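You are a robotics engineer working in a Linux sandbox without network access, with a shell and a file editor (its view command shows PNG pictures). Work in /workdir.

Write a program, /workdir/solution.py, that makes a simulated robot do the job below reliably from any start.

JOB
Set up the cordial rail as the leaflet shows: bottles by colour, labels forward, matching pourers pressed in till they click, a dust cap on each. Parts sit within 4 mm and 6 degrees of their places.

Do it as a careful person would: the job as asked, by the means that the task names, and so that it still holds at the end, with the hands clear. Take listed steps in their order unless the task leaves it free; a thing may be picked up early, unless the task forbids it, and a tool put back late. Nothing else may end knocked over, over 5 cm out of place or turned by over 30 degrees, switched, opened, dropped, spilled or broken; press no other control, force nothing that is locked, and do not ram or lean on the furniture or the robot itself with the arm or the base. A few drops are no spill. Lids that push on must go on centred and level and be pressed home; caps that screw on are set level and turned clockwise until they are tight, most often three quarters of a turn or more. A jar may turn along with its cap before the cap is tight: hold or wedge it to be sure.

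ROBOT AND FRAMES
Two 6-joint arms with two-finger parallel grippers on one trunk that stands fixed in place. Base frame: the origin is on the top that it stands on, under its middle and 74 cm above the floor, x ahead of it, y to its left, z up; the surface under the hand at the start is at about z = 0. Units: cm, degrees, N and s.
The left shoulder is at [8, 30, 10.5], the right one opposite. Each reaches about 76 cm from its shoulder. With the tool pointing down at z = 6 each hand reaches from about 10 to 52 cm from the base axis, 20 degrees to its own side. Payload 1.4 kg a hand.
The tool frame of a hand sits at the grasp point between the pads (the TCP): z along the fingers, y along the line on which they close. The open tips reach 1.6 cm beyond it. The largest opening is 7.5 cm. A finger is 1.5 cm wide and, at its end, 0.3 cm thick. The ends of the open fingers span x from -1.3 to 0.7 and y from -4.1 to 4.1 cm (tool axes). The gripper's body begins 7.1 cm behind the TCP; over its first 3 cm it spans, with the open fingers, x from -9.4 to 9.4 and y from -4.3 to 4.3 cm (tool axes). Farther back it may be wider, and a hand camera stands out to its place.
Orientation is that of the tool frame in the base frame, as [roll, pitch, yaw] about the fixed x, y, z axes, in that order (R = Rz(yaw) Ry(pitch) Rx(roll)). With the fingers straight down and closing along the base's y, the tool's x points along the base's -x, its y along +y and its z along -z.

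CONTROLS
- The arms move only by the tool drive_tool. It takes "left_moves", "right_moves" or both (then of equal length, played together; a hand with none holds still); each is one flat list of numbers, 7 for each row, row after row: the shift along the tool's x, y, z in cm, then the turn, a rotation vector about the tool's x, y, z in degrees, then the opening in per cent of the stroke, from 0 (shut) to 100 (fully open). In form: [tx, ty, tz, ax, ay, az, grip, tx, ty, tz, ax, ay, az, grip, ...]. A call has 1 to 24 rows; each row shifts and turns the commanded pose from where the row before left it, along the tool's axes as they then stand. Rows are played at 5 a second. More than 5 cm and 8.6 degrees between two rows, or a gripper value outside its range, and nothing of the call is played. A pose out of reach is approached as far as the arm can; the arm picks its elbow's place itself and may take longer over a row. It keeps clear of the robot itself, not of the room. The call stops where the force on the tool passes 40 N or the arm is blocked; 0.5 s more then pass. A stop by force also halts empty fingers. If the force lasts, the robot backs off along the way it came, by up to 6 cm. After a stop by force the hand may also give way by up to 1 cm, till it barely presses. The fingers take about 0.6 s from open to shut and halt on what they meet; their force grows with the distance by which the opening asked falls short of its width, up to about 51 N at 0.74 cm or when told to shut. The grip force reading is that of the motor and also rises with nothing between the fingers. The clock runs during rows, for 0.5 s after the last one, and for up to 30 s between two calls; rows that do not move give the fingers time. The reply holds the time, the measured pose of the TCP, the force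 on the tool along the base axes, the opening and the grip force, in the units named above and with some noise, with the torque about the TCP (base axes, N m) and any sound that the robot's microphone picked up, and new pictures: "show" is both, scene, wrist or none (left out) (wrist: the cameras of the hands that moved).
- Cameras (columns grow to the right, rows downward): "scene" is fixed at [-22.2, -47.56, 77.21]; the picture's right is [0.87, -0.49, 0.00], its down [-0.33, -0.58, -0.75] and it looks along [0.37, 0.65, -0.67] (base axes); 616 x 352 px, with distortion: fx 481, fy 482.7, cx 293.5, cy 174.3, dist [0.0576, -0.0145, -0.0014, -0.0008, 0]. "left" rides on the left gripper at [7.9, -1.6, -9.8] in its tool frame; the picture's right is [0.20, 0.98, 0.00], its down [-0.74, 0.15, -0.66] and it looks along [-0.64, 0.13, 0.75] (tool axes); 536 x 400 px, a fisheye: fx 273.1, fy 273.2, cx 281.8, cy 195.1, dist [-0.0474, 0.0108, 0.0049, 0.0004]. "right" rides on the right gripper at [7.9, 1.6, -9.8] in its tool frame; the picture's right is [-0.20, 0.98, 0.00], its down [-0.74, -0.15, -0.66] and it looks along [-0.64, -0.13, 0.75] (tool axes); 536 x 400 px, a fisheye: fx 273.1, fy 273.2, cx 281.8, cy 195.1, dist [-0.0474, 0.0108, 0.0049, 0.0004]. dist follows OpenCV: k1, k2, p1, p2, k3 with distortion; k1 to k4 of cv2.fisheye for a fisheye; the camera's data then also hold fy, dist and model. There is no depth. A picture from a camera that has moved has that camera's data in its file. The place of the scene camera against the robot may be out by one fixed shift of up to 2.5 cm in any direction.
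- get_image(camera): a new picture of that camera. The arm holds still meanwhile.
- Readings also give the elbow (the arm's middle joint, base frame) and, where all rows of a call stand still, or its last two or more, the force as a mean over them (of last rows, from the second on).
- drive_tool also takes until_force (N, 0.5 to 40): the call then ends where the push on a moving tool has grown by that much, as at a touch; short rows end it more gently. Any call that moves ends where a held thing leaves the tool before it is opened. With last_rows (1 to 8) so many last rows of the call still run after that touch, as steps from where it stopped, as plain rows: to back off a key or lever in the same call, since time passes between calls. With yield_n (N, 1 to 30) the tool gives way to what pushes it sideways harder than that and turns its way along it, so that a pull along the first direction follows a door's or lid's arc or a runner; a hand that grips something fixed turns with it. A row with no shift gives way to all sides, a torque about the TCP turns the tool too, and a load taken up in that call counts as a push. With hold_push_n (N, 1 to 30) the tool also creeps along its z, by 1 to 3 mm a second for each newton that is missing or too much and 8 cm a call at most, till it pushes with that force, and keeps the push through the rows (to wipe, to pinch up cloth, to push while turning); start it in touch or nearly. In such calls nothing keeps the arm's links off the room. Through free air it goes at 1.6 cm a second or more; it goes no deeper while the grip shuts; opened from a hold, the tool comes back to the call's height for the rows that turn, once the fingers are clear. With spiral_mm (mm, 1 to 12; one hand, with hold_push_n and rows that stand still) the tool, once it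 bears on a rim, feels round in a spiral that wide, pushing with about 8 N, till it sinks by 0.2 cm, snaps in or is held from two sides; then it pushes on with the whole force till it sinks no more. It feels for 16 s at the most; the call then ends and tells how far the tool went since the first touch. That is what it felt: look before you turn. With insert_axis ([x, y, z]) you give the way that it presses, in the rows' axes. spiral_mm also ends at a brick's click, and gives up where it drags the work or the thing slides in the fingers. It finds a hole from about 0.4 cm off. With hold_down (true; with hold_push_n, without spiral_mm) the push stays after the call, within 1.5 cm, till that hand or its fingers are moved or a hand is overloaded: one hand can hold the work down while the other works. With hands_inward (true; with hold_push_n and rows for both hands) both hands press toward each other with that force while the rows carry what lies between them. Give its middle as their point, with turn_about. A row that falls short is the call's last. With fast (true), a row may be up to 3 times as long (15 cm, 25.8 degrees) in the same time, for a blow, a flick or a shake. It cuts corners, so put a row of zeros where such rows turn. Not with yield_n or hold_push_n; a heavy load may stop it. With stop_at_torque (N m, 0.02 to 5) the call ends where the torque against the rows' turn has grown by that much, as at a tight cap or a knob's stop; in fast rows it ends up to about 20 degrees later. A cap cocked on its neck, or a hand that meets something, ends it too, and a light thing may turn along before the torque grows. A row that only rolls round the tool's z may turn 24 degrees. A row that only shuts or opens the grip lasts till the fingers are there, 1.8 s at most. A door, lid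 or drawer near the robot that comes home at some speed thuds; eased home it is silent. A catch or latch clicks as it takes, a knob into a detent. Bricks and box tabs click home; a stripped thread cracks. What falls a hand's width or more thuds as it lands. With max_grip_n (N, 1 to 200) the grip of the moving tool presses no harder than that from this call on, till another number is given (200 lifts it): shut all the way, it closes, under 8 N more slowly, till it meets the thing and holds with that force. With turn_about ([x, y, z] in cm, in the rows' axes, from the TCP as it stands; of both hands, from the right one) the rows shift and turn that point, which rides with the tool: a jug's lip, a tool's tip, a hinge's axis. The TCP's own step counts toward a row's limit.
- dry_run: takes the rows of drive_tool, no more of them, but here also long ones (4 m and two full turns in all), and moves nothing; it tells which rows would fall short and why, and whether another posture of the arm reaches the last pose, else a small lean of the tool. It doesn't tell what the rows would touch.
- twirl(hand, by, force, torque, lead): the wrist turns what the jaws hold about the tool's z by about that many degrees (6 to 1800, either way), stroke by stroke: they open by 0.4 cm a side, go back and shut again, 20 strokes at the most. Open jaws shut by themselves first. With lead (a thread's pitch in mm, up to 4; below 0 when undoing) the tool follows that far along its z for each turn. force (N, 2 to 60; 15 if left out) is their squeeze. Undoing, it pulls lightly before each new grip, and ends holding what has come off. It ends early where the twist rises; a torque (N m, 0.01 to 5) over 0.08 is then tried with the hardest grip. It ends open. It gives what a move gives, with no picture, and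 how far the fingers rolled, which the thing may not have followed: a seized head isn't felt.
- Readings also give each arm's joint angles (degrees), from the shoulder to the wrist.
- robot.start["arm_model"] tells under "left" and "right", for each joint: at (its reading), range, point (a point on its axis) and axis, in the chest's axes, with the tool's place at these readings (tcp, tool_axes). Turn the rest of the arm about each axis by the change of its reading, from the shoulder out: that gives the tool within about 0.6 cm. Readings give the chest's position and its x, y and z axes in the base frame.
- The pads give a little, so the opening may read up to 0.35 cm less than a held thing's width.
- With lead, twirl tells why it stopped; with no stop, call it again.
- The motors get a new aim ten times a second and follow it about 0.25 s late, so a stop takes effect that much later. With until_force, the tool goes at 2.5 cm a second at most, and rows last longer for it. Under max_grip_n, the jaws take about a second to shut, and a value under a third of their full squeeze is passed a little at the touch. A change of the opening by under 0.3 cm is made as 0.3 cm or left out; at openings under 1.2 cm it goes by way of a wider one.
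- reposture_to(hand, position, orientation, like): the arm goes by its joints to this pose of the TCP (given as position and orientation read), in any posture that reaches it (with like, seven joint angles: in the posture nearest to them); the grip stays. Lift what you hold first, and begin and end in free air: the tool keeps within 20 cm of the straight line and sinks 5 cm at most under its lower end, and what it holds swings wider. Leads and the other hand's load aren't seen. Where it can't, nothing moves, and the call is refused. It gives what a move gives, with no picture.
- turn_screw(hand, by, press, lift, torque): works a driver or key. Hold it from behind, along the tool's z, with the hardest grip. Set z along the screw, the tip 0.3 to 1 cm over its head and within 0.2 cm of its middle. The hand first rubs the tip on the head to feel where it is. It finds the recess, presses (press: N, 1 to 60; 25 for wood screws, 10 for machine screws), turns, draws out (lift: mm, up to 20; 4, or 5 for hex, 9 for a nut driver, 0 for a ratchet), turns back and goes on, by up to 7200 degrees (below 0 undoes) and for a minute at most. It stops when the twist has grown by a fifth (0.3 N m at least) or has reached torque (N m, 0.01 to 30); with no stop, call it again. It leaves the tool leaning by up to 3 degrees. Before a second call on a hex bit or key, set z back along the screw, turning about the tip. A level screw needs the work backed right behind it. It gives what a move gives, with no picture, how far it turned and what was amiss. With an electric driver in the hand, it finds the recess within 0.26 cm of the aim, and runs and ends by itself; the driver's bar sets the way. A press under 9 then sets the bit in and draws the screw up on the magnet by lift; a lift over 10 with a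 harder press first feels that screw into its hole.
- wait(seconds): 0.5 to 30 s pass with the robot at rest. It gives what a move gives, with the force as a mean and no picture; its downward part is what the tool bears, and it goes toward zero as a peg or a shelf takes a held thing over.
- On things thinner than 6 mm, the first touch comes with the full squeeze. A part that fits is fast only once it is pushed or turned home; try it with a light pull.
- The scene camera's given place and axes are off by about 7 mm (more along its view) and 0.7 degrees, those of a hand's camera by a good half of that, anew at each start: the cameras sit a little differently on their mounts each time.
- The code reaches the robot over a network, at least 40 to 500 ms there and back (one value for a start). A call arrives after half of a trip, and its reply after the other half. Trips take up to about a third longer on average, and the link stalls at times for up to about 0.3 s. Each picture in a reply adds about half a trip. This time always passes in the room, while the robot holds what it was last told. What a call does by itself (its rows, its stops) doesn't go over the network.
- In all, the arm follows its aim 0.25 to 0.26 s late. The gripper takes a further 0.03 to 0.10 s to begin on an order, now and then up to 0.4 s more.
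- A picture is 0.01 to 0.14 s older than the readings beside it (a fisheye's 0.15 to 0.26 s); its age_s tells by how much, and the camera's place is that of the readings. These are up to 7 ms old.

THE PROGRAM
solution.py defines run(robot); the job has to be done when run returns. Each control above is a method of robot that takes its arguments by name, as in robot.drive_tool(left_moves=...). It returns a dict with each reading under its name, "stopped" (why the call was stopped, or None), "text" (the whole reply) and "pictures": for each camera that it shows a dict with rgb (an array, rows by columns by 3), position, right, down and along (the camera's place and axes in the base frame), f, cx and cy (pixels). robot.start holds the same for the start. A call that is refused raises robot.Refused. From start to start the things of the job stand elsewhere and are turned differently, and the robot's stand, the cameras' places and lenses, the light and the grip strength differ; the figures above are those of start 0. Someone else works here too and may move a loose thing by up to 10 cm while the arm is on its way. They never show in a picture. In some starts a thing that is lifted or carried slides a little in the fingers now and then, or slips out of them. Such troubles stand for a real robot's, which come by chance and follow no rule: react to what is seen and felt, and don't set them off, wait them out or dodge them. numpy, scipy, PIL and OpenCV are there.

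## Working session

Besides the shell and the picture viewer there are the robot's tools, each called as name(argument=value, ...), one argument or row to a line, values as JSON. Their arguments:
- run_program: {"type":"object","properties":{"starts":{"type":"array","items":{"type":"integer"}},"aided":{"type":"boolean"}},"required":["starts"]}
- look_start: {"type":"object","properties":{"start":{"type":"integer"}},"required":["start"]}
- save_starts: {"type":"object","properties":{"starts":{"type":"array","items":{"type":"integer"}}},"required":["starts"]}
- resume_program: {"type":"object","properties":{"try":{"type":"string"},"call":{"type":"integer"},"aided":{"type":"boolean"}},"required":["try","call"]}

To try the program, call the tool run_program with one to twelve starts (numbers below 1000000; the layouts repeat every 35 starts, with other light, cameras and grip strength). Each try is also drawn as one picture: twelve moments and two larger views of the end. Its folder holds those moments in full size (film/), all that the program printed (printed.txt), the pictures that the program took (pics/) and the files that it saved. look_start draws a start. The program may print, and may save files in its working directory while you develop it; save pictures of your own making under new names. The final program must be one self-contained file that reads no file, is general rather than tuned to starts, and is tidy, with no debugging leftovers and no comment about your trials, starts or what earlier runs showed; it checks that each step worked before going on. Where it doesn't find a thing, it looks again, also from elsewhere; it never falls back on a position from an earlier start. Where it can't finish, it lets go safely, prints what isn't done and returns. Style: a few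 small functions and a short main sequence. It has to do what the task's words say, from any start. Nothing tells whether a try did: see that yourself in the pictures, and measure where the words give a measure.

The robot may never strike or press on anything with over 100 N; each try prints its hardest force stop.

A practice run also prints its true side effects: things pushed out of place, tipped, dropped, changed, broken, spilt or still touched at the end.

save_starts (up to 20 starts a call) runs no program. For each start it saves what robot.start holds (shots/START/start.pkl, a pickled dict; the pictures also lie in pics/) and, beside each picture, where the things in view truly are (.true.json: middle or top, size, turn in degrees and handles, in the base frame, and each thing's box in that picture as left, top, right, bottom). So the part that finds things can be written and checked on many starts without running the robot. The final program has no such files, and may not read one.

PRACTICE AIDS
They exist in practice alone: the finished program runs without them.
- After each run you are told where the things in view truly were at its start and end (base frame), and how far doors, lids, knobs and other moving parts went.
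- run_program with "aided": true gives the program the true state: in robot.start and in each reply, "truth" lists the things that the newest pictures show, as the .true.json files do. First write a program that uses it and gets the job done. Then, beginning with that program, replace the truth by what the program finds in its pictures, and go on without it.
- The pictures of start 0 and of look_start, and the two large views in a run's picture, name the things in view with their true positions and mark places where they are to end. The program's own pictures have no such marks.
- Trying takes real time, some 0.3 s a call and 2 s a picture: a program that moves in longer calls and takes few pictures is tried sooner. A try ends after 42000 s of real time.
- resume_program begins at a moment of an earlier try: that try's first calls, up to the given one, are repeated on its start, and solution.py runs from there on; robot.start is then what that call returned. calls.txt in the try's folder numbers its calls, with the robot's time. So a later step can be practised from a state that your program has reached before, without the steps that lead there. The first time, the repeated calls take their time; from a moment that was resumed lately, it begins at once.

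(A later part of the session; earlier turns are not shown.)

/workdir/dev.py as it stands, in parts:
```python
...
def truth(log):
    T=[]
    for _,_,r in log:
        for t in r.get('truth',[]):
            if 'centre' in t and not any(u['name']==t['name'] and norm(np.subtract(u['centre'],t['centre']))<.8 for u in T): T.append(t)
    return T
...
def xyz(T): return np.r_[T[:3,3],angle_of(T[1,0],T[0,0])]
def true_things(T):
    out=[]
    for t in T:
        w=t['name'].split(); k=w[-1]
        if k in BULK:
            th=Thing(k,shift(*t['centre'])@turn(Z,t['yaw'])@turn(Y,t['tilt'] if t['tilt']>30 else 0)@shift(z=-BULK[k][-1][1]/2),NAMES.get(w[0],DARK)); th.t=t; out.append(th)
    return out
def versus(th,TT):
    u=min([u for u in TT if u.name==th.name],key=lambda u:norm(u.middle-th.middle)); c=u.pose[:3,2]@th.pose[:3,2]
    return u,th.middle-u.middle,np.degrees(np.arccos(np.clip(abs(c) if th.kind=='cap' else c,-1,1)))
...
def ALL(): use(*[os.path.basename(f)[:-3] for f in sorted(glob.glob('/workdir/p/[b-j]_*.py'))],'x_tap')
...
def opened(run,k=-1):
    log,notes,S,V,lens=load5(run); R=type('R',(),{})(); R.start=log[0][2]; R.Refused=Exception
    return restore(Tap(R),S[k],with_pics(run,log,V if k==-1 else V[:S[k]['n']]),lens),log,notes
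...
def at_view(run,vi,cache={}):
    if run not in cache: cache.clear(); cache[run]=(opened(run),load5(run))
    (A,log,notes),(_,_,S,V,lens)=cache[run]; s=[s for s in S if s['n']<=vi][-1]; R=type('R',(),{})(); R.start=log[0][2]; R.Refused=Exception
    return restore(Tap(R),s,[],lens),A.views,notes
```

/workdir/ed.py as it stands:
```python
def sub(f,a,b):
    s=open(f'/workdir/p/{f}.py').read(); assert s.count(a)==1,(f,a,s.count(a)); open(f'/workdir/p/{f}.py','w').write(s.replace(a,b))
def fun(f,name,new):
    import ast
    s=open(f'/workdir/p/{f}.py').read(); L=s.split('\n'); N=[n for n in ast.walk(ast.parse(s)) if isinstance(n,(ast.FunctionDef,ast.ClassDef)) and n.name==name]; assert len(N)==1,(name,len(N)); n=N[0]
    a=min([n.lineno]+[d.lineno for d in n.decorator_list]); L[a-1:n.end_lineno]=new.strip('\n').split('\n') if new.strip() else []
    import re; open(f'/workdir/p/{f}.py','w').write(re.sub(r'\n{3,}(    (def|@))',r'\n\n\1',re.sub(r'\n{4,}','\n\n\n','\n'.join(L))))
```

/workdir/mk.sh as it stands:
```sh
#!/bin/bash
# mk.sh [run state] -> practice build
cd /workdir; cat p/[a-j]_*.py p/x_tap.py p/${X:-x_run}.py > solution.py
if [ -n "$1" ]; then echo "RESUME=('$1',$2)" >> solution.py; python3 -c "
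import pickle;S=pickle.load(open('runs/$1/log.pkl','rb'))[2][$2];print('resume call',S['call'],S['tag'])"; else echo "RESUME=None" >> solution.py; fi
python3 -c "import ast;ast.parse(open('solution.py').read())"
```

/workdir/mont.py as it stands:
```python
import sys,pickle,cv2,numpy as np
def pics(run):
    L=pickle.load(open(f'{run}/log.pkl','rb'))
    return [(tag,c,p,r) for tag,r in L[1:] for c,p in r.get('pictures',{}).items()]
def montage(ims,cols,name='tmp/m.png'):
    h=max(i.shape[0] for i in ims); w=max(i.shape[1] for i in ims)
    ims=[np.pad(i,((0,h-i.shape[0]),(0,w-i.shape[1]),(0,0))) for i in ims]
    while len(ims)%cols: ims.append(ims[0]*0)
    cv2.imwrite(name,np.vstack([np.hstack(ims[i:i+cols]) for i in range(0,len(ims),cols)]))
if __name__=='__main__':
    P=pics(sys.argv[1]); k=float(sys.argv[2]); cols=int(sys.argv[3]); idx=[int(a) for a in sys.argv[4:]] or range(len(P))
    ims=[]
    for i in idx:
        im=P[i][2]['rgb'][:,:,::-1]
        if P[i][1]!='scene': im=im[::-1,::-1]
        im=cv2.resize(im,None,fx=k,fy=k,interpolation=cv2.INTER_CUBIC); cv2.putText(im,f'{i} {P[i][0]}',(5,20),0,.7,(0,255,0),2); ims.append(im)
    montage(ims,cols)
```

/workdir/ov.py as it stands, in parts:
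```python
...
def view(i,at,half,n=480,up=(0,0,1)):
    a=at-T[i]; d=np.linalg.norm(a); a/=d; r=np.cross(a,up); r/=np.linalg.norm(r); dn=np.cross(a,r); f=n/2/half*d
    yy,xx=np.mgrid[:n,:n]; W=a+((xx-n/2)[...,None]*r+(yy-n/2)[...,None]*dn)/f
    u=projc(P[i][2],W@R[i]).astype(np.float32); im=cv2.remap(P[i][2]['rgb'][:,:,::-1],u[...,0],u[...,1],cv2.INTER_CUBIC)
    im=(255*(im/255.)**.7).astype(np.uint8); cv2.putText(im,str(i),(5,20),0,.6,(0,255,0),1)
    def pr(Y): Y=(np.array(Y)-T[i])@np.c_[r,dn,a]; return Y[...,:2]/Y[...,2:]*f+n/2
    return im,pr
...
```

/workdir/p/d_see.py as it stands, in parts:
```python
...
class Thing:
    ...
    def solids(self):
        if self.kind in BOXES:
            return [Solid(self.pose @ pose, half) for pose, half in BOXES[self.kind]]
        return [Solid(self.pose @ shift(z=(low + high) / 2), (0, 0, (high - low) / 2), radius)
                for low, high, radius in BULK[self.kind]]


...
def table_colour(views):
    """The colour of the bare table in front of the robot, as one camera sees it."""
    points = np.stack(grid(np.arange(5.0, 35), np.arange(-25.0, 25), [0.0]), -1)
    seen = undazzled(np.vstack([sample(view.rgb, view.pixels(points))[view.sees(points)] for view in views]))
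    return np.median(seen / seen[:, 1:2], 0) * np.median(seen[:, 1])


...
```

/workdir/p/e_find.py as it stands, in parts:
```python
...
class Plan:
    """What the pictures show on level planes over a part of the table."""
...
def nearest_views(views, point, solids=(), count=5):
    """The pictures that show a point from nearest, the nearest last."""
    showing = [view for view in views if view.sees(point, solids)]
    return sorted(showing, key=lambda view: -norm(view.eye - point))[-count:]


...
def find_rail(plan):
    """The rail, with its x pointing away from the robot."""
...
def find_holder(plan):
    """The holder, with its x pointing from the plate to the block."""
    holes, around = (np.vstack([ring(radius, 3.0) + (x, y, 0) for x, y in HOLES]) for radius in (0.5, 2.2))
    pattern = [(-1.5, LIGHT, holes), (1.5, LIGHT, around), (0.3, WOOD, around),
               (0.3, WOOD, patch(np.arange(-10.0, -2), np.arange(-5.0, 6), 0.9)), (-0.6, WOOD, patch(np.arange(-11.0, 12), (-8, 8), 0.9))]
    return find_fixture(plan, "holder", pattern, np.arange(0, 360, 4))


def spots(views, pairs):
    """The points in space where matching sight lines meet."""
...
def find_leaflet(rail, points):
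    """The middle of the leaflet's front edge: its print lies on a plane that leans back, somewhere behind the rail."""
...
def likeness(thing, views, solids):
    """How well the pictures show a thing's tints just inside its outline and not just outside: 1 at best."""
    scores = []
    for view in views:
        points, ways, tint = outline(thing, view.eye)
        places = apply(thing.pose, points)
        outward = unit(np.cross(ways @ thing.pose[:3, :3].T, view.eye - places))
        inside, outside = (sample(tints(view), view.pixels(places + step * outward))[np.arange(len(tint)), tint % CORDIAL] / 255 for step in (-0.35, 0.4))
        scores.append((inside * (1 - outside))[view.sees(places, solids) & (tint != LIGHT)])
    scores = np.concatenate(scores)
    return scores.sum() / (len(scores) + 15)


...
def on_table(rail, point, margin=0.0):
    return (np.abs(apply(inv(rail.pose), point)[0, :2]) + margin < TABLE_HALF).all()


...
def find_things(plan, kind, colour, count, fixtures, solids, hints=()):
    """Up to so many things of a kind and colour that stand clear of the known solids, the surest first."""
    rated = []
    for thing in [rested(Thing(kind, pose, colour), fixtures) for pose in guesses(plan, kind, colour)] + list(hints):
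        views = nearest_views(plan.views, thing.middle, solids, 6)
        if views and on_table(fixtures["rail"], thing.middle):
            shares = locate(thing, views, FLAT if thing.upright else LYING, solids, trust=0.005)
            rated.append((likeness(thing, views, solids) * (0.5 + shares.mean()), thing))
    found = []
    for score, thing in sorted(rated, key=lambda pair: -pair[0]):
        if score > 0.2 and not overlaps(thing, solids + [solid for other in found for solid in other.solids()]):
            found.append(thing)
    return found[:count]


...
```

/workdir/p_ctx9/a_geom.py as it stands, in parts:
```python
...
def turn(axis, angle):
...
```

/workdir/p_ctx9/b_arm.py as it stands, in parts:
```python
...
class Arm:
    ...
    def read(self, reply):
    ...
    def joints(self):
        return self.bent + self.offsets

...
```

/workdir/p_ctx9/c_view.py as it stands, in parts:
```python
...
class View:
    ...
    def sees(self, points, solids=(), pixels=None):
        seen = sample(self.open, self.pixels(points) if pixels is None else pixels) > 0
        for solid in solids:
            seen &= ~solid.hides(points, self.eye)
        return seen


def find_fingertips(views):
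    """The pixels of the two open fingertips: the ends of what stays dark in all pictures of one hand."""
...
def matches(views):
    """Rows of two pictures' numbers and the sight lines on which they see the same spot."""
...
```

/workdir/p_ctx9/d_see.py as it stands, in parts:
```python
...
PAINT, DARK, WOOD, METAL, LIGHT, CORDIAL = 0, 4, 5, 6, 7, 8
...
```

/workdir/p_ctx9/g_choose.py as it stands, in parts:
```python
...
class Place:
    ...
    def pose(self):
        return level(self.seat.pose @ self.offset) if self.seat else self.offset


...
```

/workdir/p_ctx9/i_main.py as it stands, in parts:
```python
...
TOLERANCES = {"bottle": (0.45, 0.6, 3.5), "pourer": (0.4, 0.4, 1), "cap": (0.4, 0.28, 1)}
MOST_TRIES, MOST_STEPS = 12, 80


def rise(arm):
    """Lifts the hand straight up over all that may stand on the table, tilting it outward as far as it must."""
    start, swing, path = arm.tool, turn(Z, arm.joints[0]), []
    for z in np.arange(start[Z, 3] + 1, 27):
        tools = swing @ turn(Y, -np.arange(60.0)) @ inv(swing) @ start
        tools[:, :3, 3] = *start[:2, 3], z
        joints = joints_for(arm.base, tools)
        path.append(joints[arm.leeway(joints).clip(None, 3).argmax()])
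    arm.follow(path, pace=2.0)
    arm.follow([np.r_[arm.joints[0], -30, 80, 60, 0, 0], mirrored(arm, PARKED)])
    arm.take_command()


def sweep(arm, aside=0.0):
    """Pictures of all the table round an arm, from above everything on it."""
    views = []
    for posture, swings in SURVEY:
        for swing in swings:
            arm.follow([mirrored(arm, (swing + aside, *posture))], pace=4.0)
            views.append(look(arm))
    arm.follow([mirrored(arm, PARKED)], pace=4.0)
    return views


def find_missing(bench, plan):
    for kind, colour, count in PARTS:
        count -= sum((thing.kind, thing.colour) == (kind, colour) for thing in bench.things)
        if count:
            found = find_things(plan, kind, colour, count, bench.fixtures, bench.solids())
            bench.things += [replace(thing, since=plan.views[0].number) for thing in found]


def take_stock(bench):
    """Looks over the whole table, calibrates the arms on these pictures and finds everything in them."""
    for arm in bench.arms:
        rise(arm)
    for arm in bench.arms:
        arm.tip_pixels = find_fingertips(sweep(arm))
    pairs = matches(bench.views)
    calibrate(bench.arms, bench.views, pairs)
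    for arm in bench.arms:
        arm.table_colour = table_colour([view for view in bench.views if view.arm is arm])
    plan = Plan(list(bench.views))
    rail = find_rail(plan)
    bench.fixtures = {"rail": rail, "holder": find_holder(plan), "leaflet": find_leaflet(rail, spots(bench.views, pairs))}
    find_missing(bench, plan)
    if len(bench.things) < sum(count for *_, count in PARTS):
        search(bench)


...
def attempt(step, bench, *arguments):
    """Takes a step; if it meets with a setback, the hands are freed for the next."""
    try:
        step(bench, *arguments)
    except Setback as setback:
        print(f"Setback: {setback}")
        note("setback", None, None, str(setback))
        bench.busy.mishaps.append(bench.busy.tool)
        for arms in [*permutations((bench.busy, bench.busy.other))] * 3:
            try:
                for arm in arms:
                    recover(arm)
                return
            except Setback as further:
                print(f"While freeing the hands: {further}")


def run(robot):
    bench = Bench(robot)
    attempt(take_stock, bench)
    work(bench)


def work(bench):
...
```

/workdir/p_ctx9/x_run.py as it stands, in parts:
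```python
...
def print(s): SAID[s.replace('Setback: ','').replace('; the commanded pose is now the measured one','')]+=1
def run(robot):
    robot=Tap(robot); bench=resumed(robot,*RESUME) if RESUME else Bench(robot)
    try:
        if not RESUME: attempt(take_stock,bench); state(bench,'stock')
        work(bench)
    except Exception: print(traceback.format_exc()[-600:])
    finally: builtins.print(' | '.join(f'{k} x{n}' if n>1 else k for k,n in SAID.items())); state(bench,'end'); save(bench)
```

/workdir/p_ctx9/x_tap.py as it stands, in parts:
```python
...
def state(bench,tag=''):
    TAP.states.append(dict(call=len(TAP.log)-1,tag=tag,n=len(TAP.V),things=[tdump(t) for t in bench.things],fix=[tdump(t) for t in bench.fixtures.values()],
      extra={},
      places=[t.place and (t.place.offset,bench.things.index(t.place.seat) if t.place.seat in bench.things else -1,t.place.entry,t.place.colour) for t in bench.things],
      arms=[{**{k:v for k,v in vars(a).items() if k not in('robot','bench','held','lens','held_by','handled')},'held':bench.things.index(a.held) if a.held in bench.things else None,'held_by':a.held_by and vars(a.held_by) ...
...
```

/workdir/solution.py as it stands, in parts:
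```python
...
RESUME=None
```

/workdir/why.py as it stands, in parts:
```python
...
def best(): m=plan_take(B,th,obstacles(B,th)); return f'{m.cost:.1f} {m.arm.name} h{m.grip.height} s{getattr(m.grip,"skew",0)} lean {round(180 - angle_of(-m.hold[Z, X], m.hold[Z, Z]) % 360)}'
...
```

View /workdir/tmp/m.png

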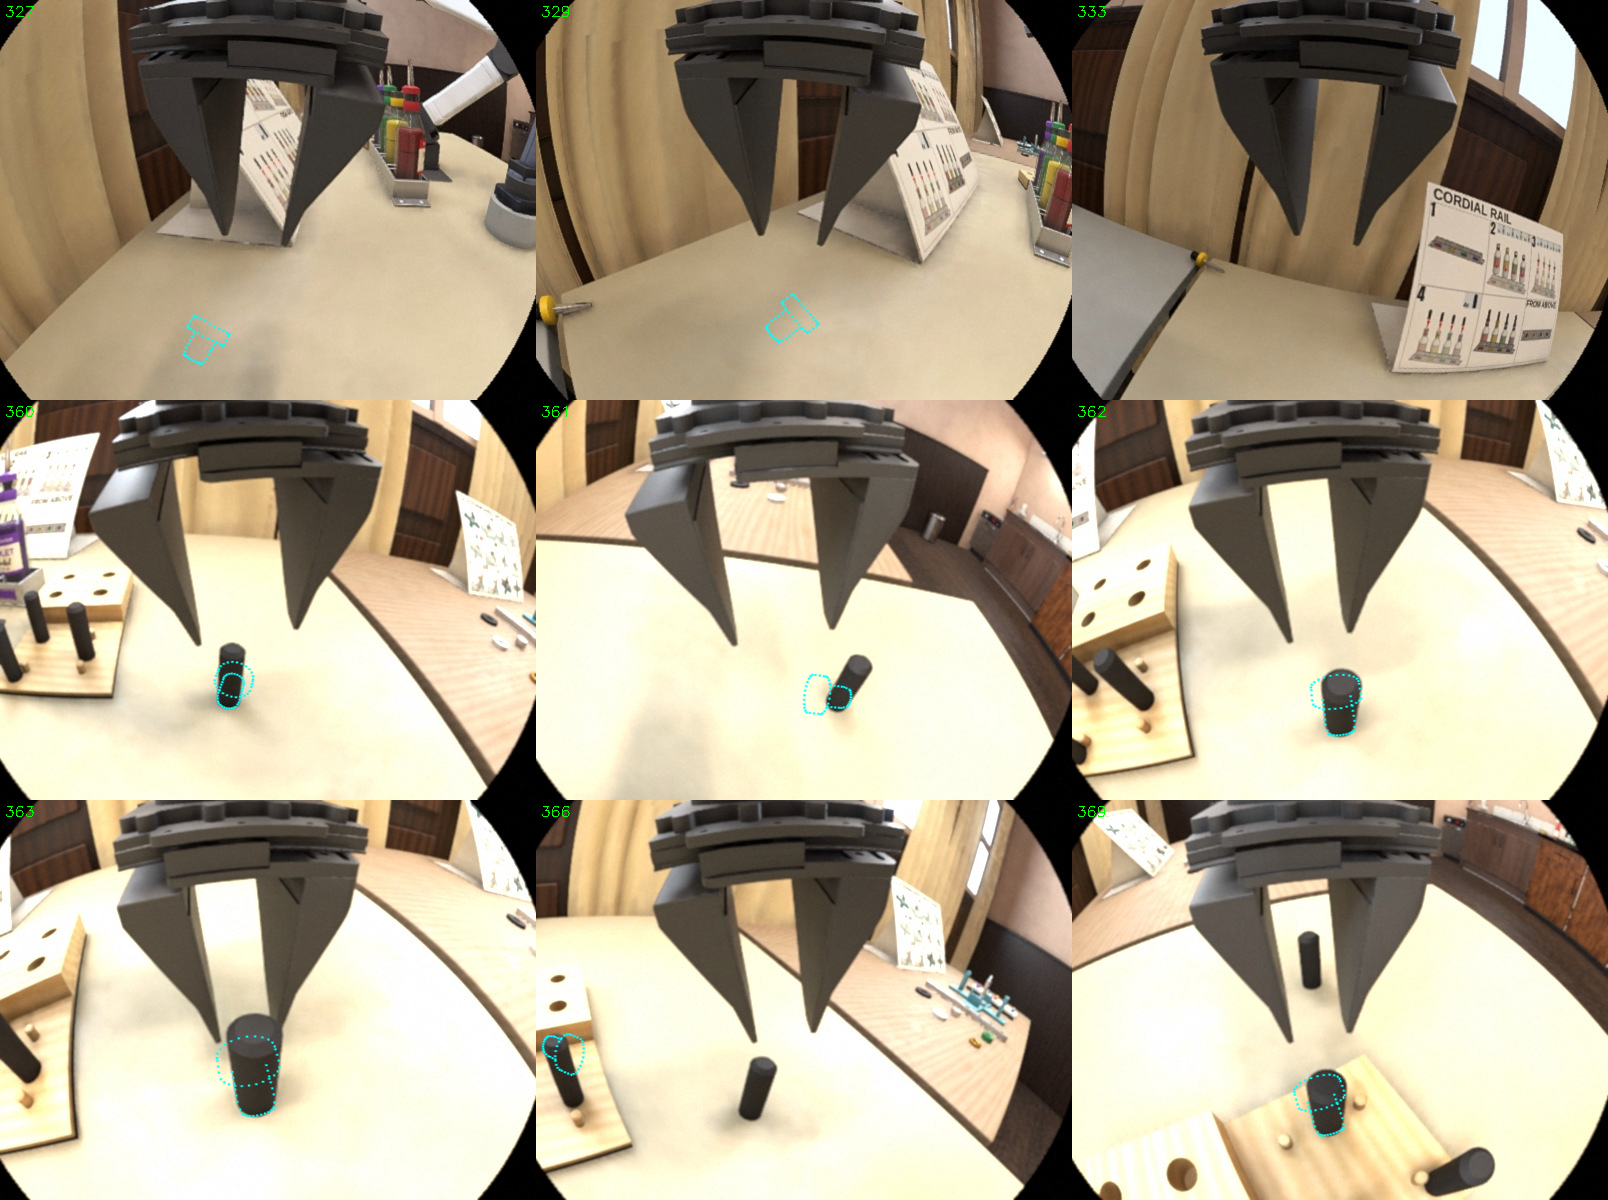

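```bash
cd /workdir && cat > e3.py <<'EOF'
from ed import *
sub('e_find','''    """How well the pictures show a thing's tints just inside its outline and not just outside: 1 at best."""''','''    """How well the pictures show a thing's tints, its own colour above all, just inside its outline and not outside."""''')
sub('e_find','''        scores.append((inside * (1 - outside))[view.sees(places, solids) & (tint != LIGHT)])
    scores = np.concatenate(scores)
    return scores.sum() / (len(scores) + 15)
''','''        scores.append(np.c_[inside * (1 - outside), tint % CORDIAL == thing.colour][view.sees(places, solids) & (tint != LIGHT)])
    scores, own = np.vstack(scores).T
    return min(scores.sum() / (len(scores) + 15), 2 * scores @ own / (own.sum() + 15))
''')
sub('e_find','''on_table(fixtures["rail"], thing.middle):''','''on_table(fixtures["rail"], thing.middle, 0 if kind == "cap" else -7):''')
sub('i_main','''    start, swing, path = arm.tool, turn(Z, arm.joints[0]), []''','''    start, swing, path = arm.tool, turn(Z, arm.joints[0]), [arm.joints]''')
sub('i_main','''def sweep(arm, aside=0.0):''','''def sweep(arm, aside):''')
sub('i_main','''def take_stock(bench):''','''def take_stock(bench, aside):''')
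sub('i_main','''find_fingertips(sweep(arm))''','''find_fingertips(sweep(arm, aside))''')
sub('i_main','''    attempt(take_stock, bench)
    work(bench)''','''    for aside in (0, -12, -24):
        if not bench.fixtures:
            attempt(take_stock, bench, aside)
    work(bench)''')
sub('x_run','''        if not RESUME: attempt(take_stock,bench); state(bench,'stock')''','''        for aside in (0,-12,-24):
            if not bench.fixtures: attempt(take_stock,bench,aside); state(bench,'stock')''')
EOF
python3 e3.py; cat > t114.py <<'EOF'
exec(open('/workdir/dev.py').read()); ALL()
B,V,notes=at_view('036_start208',330)
B.things=[t for t in B.things if t.name!='yellow pourer']
for a in B.arms: a.table_colour=table_colour([v for v in V[:30] if v.arm.name==a.name])
for v in V: v.arm.table_colour=[a for a in B.arms if a.name==v.arm.name][0].table_colour
plan=Plan(V[330:360])
for t in find_things(plan,'pourer',1,3,B.fixtures,B.solids()): print(t.middle,t.pose[:3,2],likeness(t,nearest_views(plan.views,t.middle,B.solids(),6),B.solids()))
B,log,notes=opened('036_start110',0); V=B.views[:30]
for a in B.arms: a.table_colour=table_colour([v for v in V if v.arm is a])
plan=Plan(V); rail=find_rail(plan); B.things=[]
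B.fixtures = {"rail": rail, "holder": find_holder(plan), "leaflet": find_leaflet(rail, spots(V, matches(V)))}
print(rail.tags,TAP.notes[-1],{k:xyz(t.pose) for k,t in B.fixtures.items()})
find_missing(B,plan); TT=true_things(truth(log[:V[-1].call+1]))
for t in B.things: print(t.name,*versus(t,TT)[1:])
EOF
OMP_NUM_THREADS=1 python3 t114.py
```

```text
[51.71 37.79  0.94] [-0.22 -0.98 -0.02] 0.81382614
[51.3  40.2   1.09] [-0.59  0.77  0.24] 0.40896827
(0, 1, 2, 3) (0, 'leaflet', None, None, (np.int64(248),)) {'rail': array([ 42.87,  13.62,  -0.22, -44.17]), 'holder': array([ 18.02,  -7.21,  -0.01, -44.97]), 'leaflet': array([ 49.08,   3.12,  -0.22, -48.17])}
red bottle [-0.77  0.39 -0.35] 0.0015011637652821601
yellow bottle [-0.58  0.23 -0.05] 0.0016636567636862014
green bottle [-0.75  0.25 -0.23] 0.002915456991721379
purple bottle [-0.56  0.26 -0.26] 0.0036053707675700987
red pourer [-0.07  0.01  0.07] 4.113906071680434
yellow pourer [-0.01  0.04 -0.11] 1.4900045508105029
green pourer [ 0.07 -0.08  0.13] 0.00010326073713754158
purple pourer [ 0.05 -0.03 -0.29] 1.1853886452384685
cap [-0.1  -0.09  0.12] 0.0013105386535886734
cap [-0.05 -0.1   0.17] 0.0013593754932639953
cap [-0.26 -0.14 -0.21] 89.9908849295459
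cap [ 0.01 -0.21 -0.07] 87.81142848973077
```

```bash
cd /workdir && cat > stock3.py <<'EOF'
exec(open('/workdir/dev.py').read()); ALL()
for run in map(os.path.basename,sys.argv[1:]):
    try: B,log,notes=opened(run,0)
    except Exception: continue
    V=B.views[:30]; F=B.fixtures
    for a in B.arms: a.table_colour=table_colour([v for v in V if v.arm is a])
    plan=Plan(V); rail=find_rail(plan); B.things=[]
    B.fixtures = {"rail": rail, "holder": find_holder(plan), "leaflet": find_leaflet(rail, spots(V, matches(V)))}; n=TAP.notes[-1][4][0]
    find_missing(B,plan); TT=true_things(truth(log[:V[-1].call+1]))
    L=[likeness(t,nearest_views(V,t.middle,B.solids(t),6),B.solids(t)) for t in B.things]
    print(run,rail.tags,n,np.array([norm(xyz(B.fixtures[k].pose)-xyz(F[k].pose)) for k in F]),len(B.things),'maxerr %.1f'%max(norm(versus(t,TT)[1]) for t in B.things),np.array(L),flush=True)
EOF
export OMP_NUM_THREADS=1; (timeout 570 python3 stock3.py runs/036* runs/029_start1[3-6] > tmp/a.txt 2>&1 &  timeout 570 python3 stock3.py runs/030* runs/029_start{17,18,19,20,7} > tmp/b.txt 2>&1; wait); cat tmp/a.txt tmp/b.txt
```

```text
036_start101 (0, 1, 2, 3) 503 [0.52 0.01 0.41] 12 maxerr 0.6 [0.45 0.56 0.44 0.44 0.78 0.8  0.75 0.75 0.83 0.82 0.8  0.79]
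036_start110 (0, 1, 2, 3) 248 [126.03   0.02 107.15] 12 maxerr 0.9 [0.51 0.62 0.44 0.51 0.68 0.68 0.71 0.79 0.8  0.77 0.77 0.57]
036_start126 (0, 1, 2, 3) 325 [0.64 0.   0.66] 12 maxerr 0.5 [0.52 0.65 0.45 0.54 0.76 0.84 0.61 0.75 0.85 0.83 0.82 0.75]
036_start208 (0, 1, 2, 3) 465 [0.44 0.45 0.54] 12 maxerr 0.7 [0.44 0.52 0.35 0.44 0.72 0.61 0.75 0.74 0.61 0.57 0.56 0.54]
036_start215 (0, 1, 2, 3) 307 [0.62 0.01 0.73] 12 maxerr 0.8 [0.47 0.71 0.49 0.46 0.68 0.74 0.69 0.8  0.86 0.8  0.77 0.72]
036_start244 (0, 1, 2, 3) 457 [0.62 0.01 0.63] 12 maxerr 0.6 [0.48 0.48 0.4  0.5  0.66 0.87 0.7  0.74 0.92 0.84 0.79 0.68]
036_start255 (0, 1, 2, 3) 505 [0.58 0.02 0.87] 12 maxerr 1.4 [0.45 0.52 0.46 0.44 0.79 0.72 0.71 0.59 0.89 0.86 0.84 0.83]
036_start270 (0, 1, 2, 3) 486 [0.6  0.01 0.68] 12 maxerr 0.3 [0.39 0.5  0.48 0.44 0.74 0.8  0.77 0.7  0.89 0.9  0.82 0.77]
036_start276 (0, 1, 2, 3) 536 [0.53 0.01 1.2 ] 12 maxerr 0.7 [0.48 0.56 0.39 0.45 0.75 0.71 0.74 0.76 0.89 0.85 0.74 0.73]
029_start13 (0, 1, 2, 3) 487 [0.53 0.05 0.65] 12 maxerr 0.4 [0.48 0.58 0.39 0.42 0.66 0.74 0.68 0.65 0.91 0.89 0.88 0.82]
030_start22 (0, 1, 2, 3) 489 [0.67 0.06 0.56] 12 maxerr 0.4 [0.55 0.54 0.45 0.44 0.73 0.83 0.58 0.71 0.88 0.86 0.83 0.77]
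030_start23 (0, 1, 2, 3) 437 [0.59 0.06 1.68] 12 maxerr 0.7 [0.4  0.63 0.42 0.41 0.78 0.66 0.58 0.71 0.9  0.85 0.8  0.77]
030_start24 (0, 1, 2, 3) 453 [0.66 0.   0.58] 12 maxerr 0.5 [0.45 0.48 0.43 0.45 0.76 0.81 0.84 0.74 0.87 0.84 0.78 0.75]
030_start25 (0, 1, 2, 3) 484 [0.61 0.01 1.15] 12 maxerr 0.3 [0.37 0.53 0.45 0.42 0.74 0.79 0.73 0.7  0.9  0.83 0.88 0.76]
030_start26 (0, 1, 2, 3) 304 [0.6  0.02 1.22] 12 maxerr 0.9 [0.54 0.47 0.36 0.53 0.7  0.69 0.65 0.71 0.66 0.58 0.53 0.61]
030_start27 (0, 1, 2, 3) 438 [0.67 0.04 0.52] 12 maxerr 0.5 [0.5  0.62 0.46 0.45 0.83 0.72 0.69 0.74 0.88 0.85 0.71 0.67]
030_start28 (0, 1, 2, 3) 549 [0.65 0.08 1.19] 12 maxerr 0.5 [0.34 0.54 0.47 0.39 0.82 0.75 0.66 0.75 0.9  0.88 0.86 0.77]
030_start29 (0, 1, 2, 3) 535 [0.54 0.01 0.59] 12 maxerr 0.6 [0.46 0.33 0.48 0.46 0.66 0.75 0.69 0.78 0.88 0.83 0.8  0.76]
030_start30 (0, 1, 2, 3) 408 [0.51 0.02 0.65] 12 maxerr 0.5 [0.43 0.47 0.37 0.4  0.76 0.79 0.8  0.79 0.86 0.84 0.84 0.83]
```

```bash
cd /workdir && cat > e4.py <<'EOF'
from ed import *
sub('i_main','''    except Setback as setback:''','''    except TROUBLES as setback:''')
sub('i_main','''            except Setback as further:''','''            except TROUBLES as further:''')
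sub('i_main','''MOST_TRIES, MOST_STEPS = 12, 80
''','''MOST_TRIES, MOST_STEPS = 12, 80
TROUBLES = (Setback, ValueError, IndexError)  # the latter two arise where pictures give nothing to measure
''')
EOF
python3 e4.py; ./mk.sh
```

```text
(no output)
```

run_program(
  starts=[110,208,315,318,319,321,322,326,327],
  aided=true,
)

```text
start 110: the program ran to its end; ended at 3144 s after 1595 calls; force stops 0; side effects: none; picture: runs/037_start110/film.png
truly, at the start (base frame, cm): cherry cordial bottle middle [79.7, 22.5, 8.3], turned -27.0 degrees; black dust cap middle [20.3, 3.9, 0.9], turned -45.0 degrees; lemon cordial bottle middle [58.3, 31.7, 8.3], turned 61.0 degrees; black dust cap middle [14.7, -3.2, 3.4], turned -91.0 degrees; mint cordial bottle middle [66.5, 51.9, 8.3], turned -138.0 degrees; black dust cap middle [22.5, 14.0, 2.6], turned 74.0 degrees; violet cordial bottle middle [61.8, 41.4, 8.3], turned -122.0 degrees; black dust cap middle [4.1, -6.8, 0.9], turned -45.0 degrees; red pourer middle [24.1, -2.3, 1.5], turned 138.0 degrees; yellow pourer middle [31.6, -5.7, 1.5], turned 84.0 degrees; green pourer middle [17.5, -11.1, 4.8], turned -135.0 degrees; purple pourer middle [30.9, -15.5, 1.5], turned 44.0 degrees; pourer holder middle [17.9, -7.2, 1.5], turned -135.0 degrees; leaflet middle [59.5, -1.5, 13.3], turned -138.0 degrees
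truly, at the end (base frame, cm): cherry cordial bottle middle [51.9, 22.4, 8.8], turned -135.0 degrees; black dust cap middle [40.3, 10.5, 20.8], turned 152.0 degrees; lemon cordial bottle middle [46.2, 16.4, 8.8], turned -135.0 degrees; black dust cap middle [51.8, 22.4, 20.8], turned -29.0 degrees; mint cordial bottle middle [40.3, 10.4, 8.8], turned -134.0 degrees; black dust cap middle [46.2, 16.4, 20.8], turned 36.0 degrees; violet cordial bottle middle [34.5, 4.5, 8.8], turned -136.0 degrees; black dust cap middle [34.5, 4.6, 20.8], turned 85.0 degrees; red pourer middle [51.9, 22.4, 18.8], turned -29.0 degrees; yellow pourer middle [46.2, 16.4, 18.8], turned -142.0 degrees; green pourer middle [40.3, 10.4, 18.8], turned -112.0 degrees; purple pourer middle [34.5, 4.5, 18.8], turned -118.0 degrees
the red pourer is not where it was | the right arm fell short x3 | the left arm fell short | the cap cannot be set down as it is held | The rail is set up.

start 208: the program ran to its end; ended at 5804 s after 2324 calls; force stops 0; side effects: none; picture: runs/037_start208/film.png
truly, at the start (base frame, cm): cherry cordial bottle middle [17.7, 5.2, 8.3], turned 23.0 degrees; black dust cap middle [5.6, -49.3, 3.4], turned -79.0 degrees; lemon cordial bottle middle [-13.2, -8.0, 8.3], turned -153.0 degrees; black dust cap middle [0.7, -68.6, 2.6], turned -34.0 degrees; mint cordial bottle middle [-3.8, 9.8, 8.3], turned -60.0 degrees; black dust cap middle [-0.3, -49.4, 3.4], turned -73.0 degrees; violet cordial bottle middle [20.9, -4.7, 8.3], turned -156.0 degrees; black dust cap middle [4.0, -55.7, 3.4], turned -2.0 degrees; red pourer middle [11.5, -48.2, 4.8], turned -79.0 degrees; yellow pourer middle [24.4, -49.1, 1.5], turned -180.0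 degrees; green pourer middle [12.6, -54.1, 4.8], turned -79.0 degrees; purple pourer middle [18.3, -67.5, 1.5], turned -61.0 degrees; leaflet middle [42.5, -16.1, 13.3], turned -91.0 degrees; pourer holder middle [9.6, -51.6, 1.5], turned -79.0 degrees
truly, at the end (base frame, cm): cherry cordial bottle middle [15.8, -12.4, 8.8], turned -90.0 degrees; black dust cap middle [15.7, -20.7, 20.8], turned 61.0 degrees; lemon cordial bottle middle [15.8, -20.7, 8.8], turned -89.0 degrees; black dust cap middle [30.3, -50.8, 0.9], turned 168.0 degrees; mint cordial bottle middle [15.8, -29.1, 8.8], turned -92.0 degrees; black dust cap middle [15.8, -12.3, 20.9], turned 135.0 degrees; violet cordial bottle middle [16.2, -37.7, 8.8], turned -89.0 degrees; black dust cap middle [15.9, -29.1, 20.8], turned 137.0 degrees; red pourer middle [15.8, -12.4, 18.8], turned 17.0 degrees; yellow pourer middle [15.8, -20.7, 18.8], turned -80.0 degrees; green pourer middle [15.8, -29.1, 18.8], turned -44.0 degrees; purple pourer middle [22.5, -74.1, 1.5], turned -151.0 degrees
the purple bottle cannot be looked at x3 | a pose is out of reach | the left hand is held up | the green bottle cannot be looked at x2 | the left arm fell short x7 | no hand can get at the purple pourer x12 | stopped in row 11 (left hand): the held thing left the tool | stopped in row 7 (right hand): the held thing left the tool | stopped in row 11 (right hand): the held thing left the tool | the cap is not where it was | Not done: the pourer of the purple cordial, the cap of the purple cordial

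start 315: the program ran to its end; ended at 4594 s after 2149 calls; force stops 0; side effects: none; picture: runs/037_start315/film.png
truly, at the start (base frame, cm): cherry cordial bottle middle [23.0, 60.1, 8.3], turned 82.0 degrees; black dust cap middle [6.5, 14.3, 2.6], turned 86.0 degrees; lemon cordial bottle middle [7.3, 50.7, 8.3], turned -171.0 degrees; black dust cap middle [15.3, -11.4, 3.4], turned 71.0 degrees; mint cordial bottle middle [8.7, 59.5, 8.3], turned -173.0 degrees; black dust cap middle [1.1, 16.3, 2.6], turned 75.0 degrees; violet cordial bottle middle [30.8, 54.1, 8.3], turned 99.0 degrees; black dust cap middle [9.2, -12.3, 3.4], turned -91.0 degrees; red pourer middle [20.4, -6.6, 4.8], turned -91.0 degrees; yellow pourer middle [26.6, 0.5, 1.5], turned 69.0 degrees; green pourer middle [20.2, -12.6, 4.8], turned -91.0 degrees; purple pourer middle [36.1, -7.1, 1.5], turned 75.0 degrees; leaflet middle [45.2, 20.3, 13.3], turned -84.0 degrees; pourer holder middle [17.8, -9.5, 1.5], turned -91.0 degrees
truly, at the end (base frame, cm): cherry cordial bottle middle [21.1, 37.7, 8.8], turned -92.0 degrees; black dust cap middle [21.1, 20.8, 20.8], turned 28.0 degrees; lemon cordial bottle middle [20.9, 29.2, 8.8], turned -98.0 degrees; black dust cap middle [21.0, 37.7, 20.9], turned 132.0 degrees; mint cordial bottle middle [21.1, 20.7, 8.8], turned -92.0 degrees; black dust cap middle [21.1, 12.4, 20.8], turned 68.0 degrees; violet cordial bottle middle [21.1, 12.4, 8.8], turned -90.0 degrees; black dust cap middle [20.9, 29.2, 20.8], turned 107.0 degrees; red pourer middle [21.1, 37.7, 18.8], turned 4.0 degrees; yellow pourer middle [20.9, 29.2, 18.8], turned -164.0 degrees; green pourer middle [21.1, 20.7, 18.8], turned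 -119.0 degrees; purple pourer middle [21.1, 12.4, 18.8], turned -93.0 degrees
the left hand is held up | stopped in row 6 (right hand): the held thing left the tool | the right arm fell short | the right hand is held up | stopped in row 10 (left hand): the held thing left the tool | a pose is out of reach | stopped in row 4 (right hand): the arm was blocked x2 | the left arm fell short | no hand can get at the yellow bottle x10 | Not done: the bottle of the yellow cordial

start 318: the program ran to its end; ended at 2688 s after 1391 calls; force stops 0; side effects: none; picture: runs/037_start318/film.png
truly, at the start (base frame, cm): cherry cordial bottle middle [69.2, 36.3, 8.3], turned -7.0 degrees; black dust cap middle [24.2, 3.0, 2.6], turned -157.0 degrees; lemon cordial bottle middle [53.7, 36.1, 8.3], turned -14.0 degrees; black dust cap middle [8.0, -7.7, 2.6], turned -5.0 degrees; mint cordial bottle middle [59.2, 51.0, 8.3], turned -21.0 degrees; black dust cap middle [23.2, 9.9, 2.6], turned 161.0 degrees; violet cordial bottle middle [63.5, 20.3, 8.3], turned -25.0 degrees; black dust cap middle [11.8, -2.0, 3.4], turned -137.0 degrees; red pourer middle [26.5, -1.5, 1.5], turned -54.0 degrees; yellow pourer middle [33.2, -15.5, 1.5], turned -115.0 degrees; green pourer middle [19.4, -10.0, 4.8], turned -137.0 degrees; purple pourer middle [27.0, -19.1, 1.5], turned 37.0 degrees; pourer holder middle [19.8, -6.1, 1.5], turned -137.0 degrees; leaflet middle [64.6, 0.3, 13.3], turned -136.0 degrees
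truly, at the end (base frame, cm): cherry cordial bottle middle [52.0, 22.4, 8.8], turned -136.0 degrees; black dust cap middle [52.0, 22.5, 20.9], turned -92.0 degrees; lemon cordial bottle middle [46.1, 16.5, 8.8], turned -136.0 degrees; black dust cap middle [34.2, 4.6, 20.9], turned 70.0 degrees; mint cordial bottle middle [40.3, 10.4, 8.8], turned -134.0 degrees; black dust cap middle [40.2, 10.5, 20.9], turned -177.0 degrees; violet cordial bottle middle [34.4, 4.5, 8.8], turned -133.0 degrees; black dust cap middle [46.0, 16.5, 20.8], turned -71.0 degrees; red pourer middle [52.0, 22.4, 18.8], turned 180.0 degrees; yellow pourer middle [46.1, 16.5, 18.8], turned 126.0 degrees; green pourer middle [40.3, 10.4, 18.8], turned -93.0 degrees; purple pourer middle [34.4, 4.5, 18.8], turned -133.0 degrees
The rail is set up.

start 319: the program ran to its end; ended at 3227 s after 1550 calls; force stops 0; side effects: none; picture: runs/037_start319/film.png
truly, at the start (base frame, cm): cherry cordial bottle middle [39.7, 37.5, 8.3], turned 5.0 degrees; black dust cap middle [25.7, -29.7, 3.4], turned -90.0 degrees; lemon cordial bottle middle [10.8, 14.4, 8.3], turned 60.0 degrees; black dust cap middle [20.9, -44.9, 2.6], turned 157.0 degrees; mint cordial bottle middle [26.7, 43.2, 8.3], turned 85.0 degrees; black dust cap middle [20.3, -26.9, 3.4], turned -150.0 degrees; violet cordial bottle middle [39.2, 19.1, 8.3], turned 33.0 degrees; black dust cap middle [22.2, -37.9, 3.4], turned 27.0 degrees; red pourer middle [31.7, -29.8, 4.8], turned -90.0 degrees; yellow pourer middle [51.5, -36.6, 1.5], turned -6.0 degrees; green pourer middle [38.2, -46.5, 1.5], turned 103.0 degrees; purple pourer middle [41.8, -39.7, 1.5], turned -178.0 degrees; pourer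 holder middle [29.2, -32.8, 1.5], turned -90.0 degrees; leaflet middle [59.8, -7.9, 13.3], turned -98.0 degrees
truly, at the end (base frame, cm): cherry cordial bottle middle [36.2, 7.4, 8.8], turned -92.0 degrees; black dust cap middle [35.9, -9.1, 20.8], turned 4.0 degrees; lemon cordial bottle middle [36.2, -0.8, 8.8], turned -89.0 degrees; black dust cap middle [35.8, -17.6, 20.8], turned -70.0 degrees; mint cordial bottle middle [35.9, -9.1, 8.8], turned -91.0 degrees; black dust cap middle [36.1, 7.4, 20.8], turned -113.0 degrees; violet cordial bottle middle [35.9, -17.6, 8.8], turned -90.0 degrees; green pourer middle [35.9, -9.1, 18.8], turned -108.0 degrees; purple pourer middle [35.9, -17.6, 18.8], turned 115.0 degrees
the green pourer is not where it was | a pose is out of reach | The rail is set up.

start 321: the program ran to its end; ended at 2779 s after 1378 calls; force stops 0; side effects: none; picture: runs/037_start321/film.png
truly, at the start (base frame, cm): cherry cordial bottle middle [51.5, 40.8, 8.3], turned -4.0 degrees; black dust cap middle [27.5, -5.5, 2.6], turned -61.0 degrees; lemon cordial bottle middle [38.6, 38.2, 8.3], turned 175.0 degrees; black dust cap middle [25.2, -35.8, 3.4], turned 56.0 degrees; mint cordial bottle middle [26.4, 40.8, 8.3], turned -92.0 degrees; black dust cap middle [28.4, -14.4, 2.6], turned -122.0 degrees; violet cordial bottle middle [37.5, 25.9, 8.3], turned 64.0 degrees; black dust cap middle [21.4, -40.9, 0.9], turned 19.0 degrees; red pourer middle [40.3, -12.9, 1.5], turned 169.0 degrees; yellow pourer middle [37.5, -23.4, 1.5], turned -103.0 degrees; green pourer middle [28.1, -31.9, 4.8], turned -71.0 degrees; purple pourer middle [33.3, -30.1, 4.8], turned -71.0 degrees; pourer holder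 middle [24.8, -29.8, 1.5], turned -71.0 degrees; leaflet middle [62.1, 13.2, 13.3], turned -90.0 degrees
truly, at the end (base frame, cm): cherry cordial bottle middle [36.2, 17.7, 8.8], turned -90.0 degrees; black dust cap middle [36.1, 17.7, 20.8], turned -2.0 degrees; lemon cordial bottle middle [35.9, 9.3, 8.8], turned -90.0 degrees; black dust cap middle [36.2, -7.8, 20.8], turned 8.0 degrees; mint cordial bottle middle [36.0, 0.8, 8.8], turned -91.0 degrees; black dust cap middle [35.9, 9.3, 20.8], turned -73.0 degrees; violet cordial bottle middle [36.1, -7.7, 8.8], turned -89.0 degrees; black dust cap middle [36.0, 0.8, 20.8], turned 141.0 degrees; red pourer middle [36.2, 17.7, 18.8], turned 142.0 degrees; yellow pourer middle [35.9, 9.3, 18.8], turned -129.0 degrees; green pourer middle [36.0, 0.8, 18.8], turned -2.0 degrees; purple pourer middle [36.1, -7.7, 18.8], turned -12.0 degrees
The rail is set up.

start 322: the program ran to its end; ended at 3313 s after 1583 calls; force stops 0; side effects: none; picture: runs/037_start322/film.png
truly, at the start (base frame, cm): cherry cordial bottle middle [43.9, 35.1, 8.3], turned -96.0 degrees; black dust cap middle [25.9, -26.9, 3.4], turned -84.0 degrees; lemon cordial bottle middle [18.7, 11.9, 8.3], turned 128.0 degrees; black dust cap middle [24.7, -30.6, 3.4], turned -29.0 degrees; mint cordial bottle middle [27.3, 36.4, 8.3], turned -39.0 degrees; black dust cap middle [20.9, -27.5, 3.4], turned -84.0 degrees; violet cordial bottle middle [43.4, 26.8, 8.3], turned 125.0 degrees; black dust cap middle [8.3, -43.9, 2.6], turned -1.0 degrees; red pourer middle [30.0, -21.2, 1.5], turned 180.0 degrees; yellow pourer middle [37.0, -20.4, 1.5], turned -26.0 degrees; green pourer middle [32.2, -37.7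, 1.5], turned 2.0 degrees; purple pourer middle [38.7, -36.5, 1.5], turned -122.0 degrees; pourer holder middle [29.7, -29.6, 1.5], turned -84.0 degrees; leaflet middle [54.1, -2.1, 13.3], turned -86.0 degrees
truly, at the end (base frame, cm): cherry cordial bottle middle [30.9, 12.5, 8.8], turned -92.0 degrees; black dust cap middle [31.0, -4.3, 20.8], turned -18.0 degrees; lemon cordial bottle middle [31.1, 4.0, 8.8], turned -90.0 degrees; black dust cap middle [31.0, 4.0, 20.8], turned -24.0 degrees; mint cordial bottle middle [30.9, -4.3, 8.8], turned -91.0 degrees; black dust cap middle [30.8, 12.5, 20.8], turned -42.0 degrees; violet cordial bottle middle [31.0, -12.5, 8.8], turned -89.0 degrees; black dust cap middle [30.9, -12.6, 20.8], turned -167.0 degrees; red pourer middle [30.9, 12.5, 18.8], turned 155.0 degrees; yellow pourer middle [31.1, 4.0, 18.8], turned -92.0 degrees; green pourer middle [30.9, -4.3, 18.8], turned -140.0 degrees; purple pourer middle [31.0, -12.5, 18.8], turned -114.0 degrees
the yellow pourer is no longer where it was | The rail is set up.

start 326: the program ran to its end; ended at 2785 s after 1439 calls; force stops 0; side effects: none; picture: runs/037_start326/film.png
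truly, at the start (base frame, cm): cherry cordial bottle middle [75.2, 24.3, 8.3], turned 75.0 degrees; black dust cap middle [18.6, 3.7, 2.6], turned -2.0 degrees; lemon cordial bottle middle [54.9, 34.8, 8.3], turned -129.0 degrees; black dust cap middle [12.8, -8.5, 3.4], turned -134.0 degrees; mint cordial bottle middle [61.7, 46.8, 8.3], turned -22.0 degrees; black dust cap middle [14.4, 5.8, 0.9], turned -13.0 degrees; violet cordial bottle middle [63.0, 30.0, 8.3], turned -103.0 degrees; black dust cap middle [8.4, -7.4, 3.4], turned 75.0 degrees; red pourer middle [21.3, -8.3, 4.8], turned -134.0 degrees; yellow pourer middle [25.2, -12.1, 4.8], turned -134.0 degrees; green pourer middle [13.8, -17.0, 1.5], turned 171.0 degrees; purple pourer middle [19.6, -23.8, 1.5], turned -44.0 degrees; pourer holder middle [17.4, -8.7, 1.5], turned -134.0 degrees; leaflet middle [60.9, -1.8, 13.3], turned -137.0 degrees
truly, at the end (base frame, cm): cherry cordial bottle middle [52.0, 22.3, 8.8], turned -135.0 degrees; black dust cap middle [51.8, 22.2, 20.9], turned 24.0 degrees; lemon cordial bottle middle [46.3, 16.4, 8.8], turned -135.0 degrees; black dust cap middle [46.3, 16.4, 20.8], turned -37.0 degrees; mint cordial bottle middle [40.1, 10.4, 8.8], turned -131.0 degrees; black dust cap middle [34.4, 4.4, 20.8], turned -60.0 degrees; violet cordial bottle middle [34.5, 4.5, 8.8], turned -134.0 degrees; black dust cap middle [40.0, 10.4, 20.8], turned 139.0 degrees; red pourer middle [52.0, 22.3, 18.8], turned -72.0 degrees; yellow pourer middle [46.3, 16.4, 18.8], turned -103.0 degrees; green pourer middle [40.1, 10.4, 18.8], turned -111.0 degrees; purple pourer middle [34.5, 4.5, 18.8], turned -131.0 degrees
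The rail is set up.

start 327: the program ran to its end; ended at 2784 s after 1395 calls; force stops 0; side effects: none; picture: runs/037_start327/film.png
truly, at the start (base frame, cm): cherry cordial bottle middle [34.3, 32.2, 8.3], turned 75.0 degrees; black dust cap middle [22.3, -26.8, 3.4], turned -88.0 degrees; lemon cordial bottle middle [19.7, 18.4, 8.3], turned -105.0 degrees; black dust cap middle [22.5, -32.8, 3.4], turned -88.0 degrees; mint cordial bottle middle [34.1, 41.7, 8.3], turned -125.0 degrees; violet cordial bottle middle [35.8, 21.8, 8.3], turned -103.0 degrees; black dust cap middle [19.4, -43.9, 2.6], turned -64.0 degrees; red pourer middle [27.5, -21.7, 1.5], turned -162.0 degrees; yellow pourer middle [39.9, -25.4, 1.5], turned -63.0 degrees; green pourer middle [34.1, -46.1, 1.5], turned -166.0 degrees; purple pourer middle [45.3, -46.6, 1.5], turned 121.0 degrees; pourer holder middle [25.9, -29.7, 1.5], turned -88.0 degrees; leaflet middle [58.5, -14.6, 13.3], turned -87.0 degrees
truly, at the end (base frame, cm): cherry cordial bottle middle [35.9, 7.5, 8.8], turned -91.0 degrees; black dust cap middle [35.9, 7.5, 20.8], turned -62.0 degrees; lemon cordial bottle middle [35.8, -1.0, 8.8], turned -90.0 degrees; black dust cap middle [36.0, -9.1, 20.8], turned -79.0 degrees; mint cordial bottle middle [36.1, -9.0, 8.8], turned -89.0 degrees; black dust cap middle [35.8, -1.0, 20.8], turned 101.0 degrees; violet cordial bottle middle [36.1, -17.7, 8.8], turned -89.0 degrees; black dust cap middle [35.9, -17.8, 20.9], turned 69.0 degrees; red pourer middle [35.9, 7.5, 18.8], turned 119.0 degrees; yellow pourer middle [35.8, -1.0, 18.8], turned -147.0 degrees; green pourer middle [36.1, -9.0, 18.8], turned -62.0 degrees; purple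 pourer middle [36.1, -17.7, 18.8], turned 131.0 degrees
the green pourer is not where it was | The rail is set up.
```

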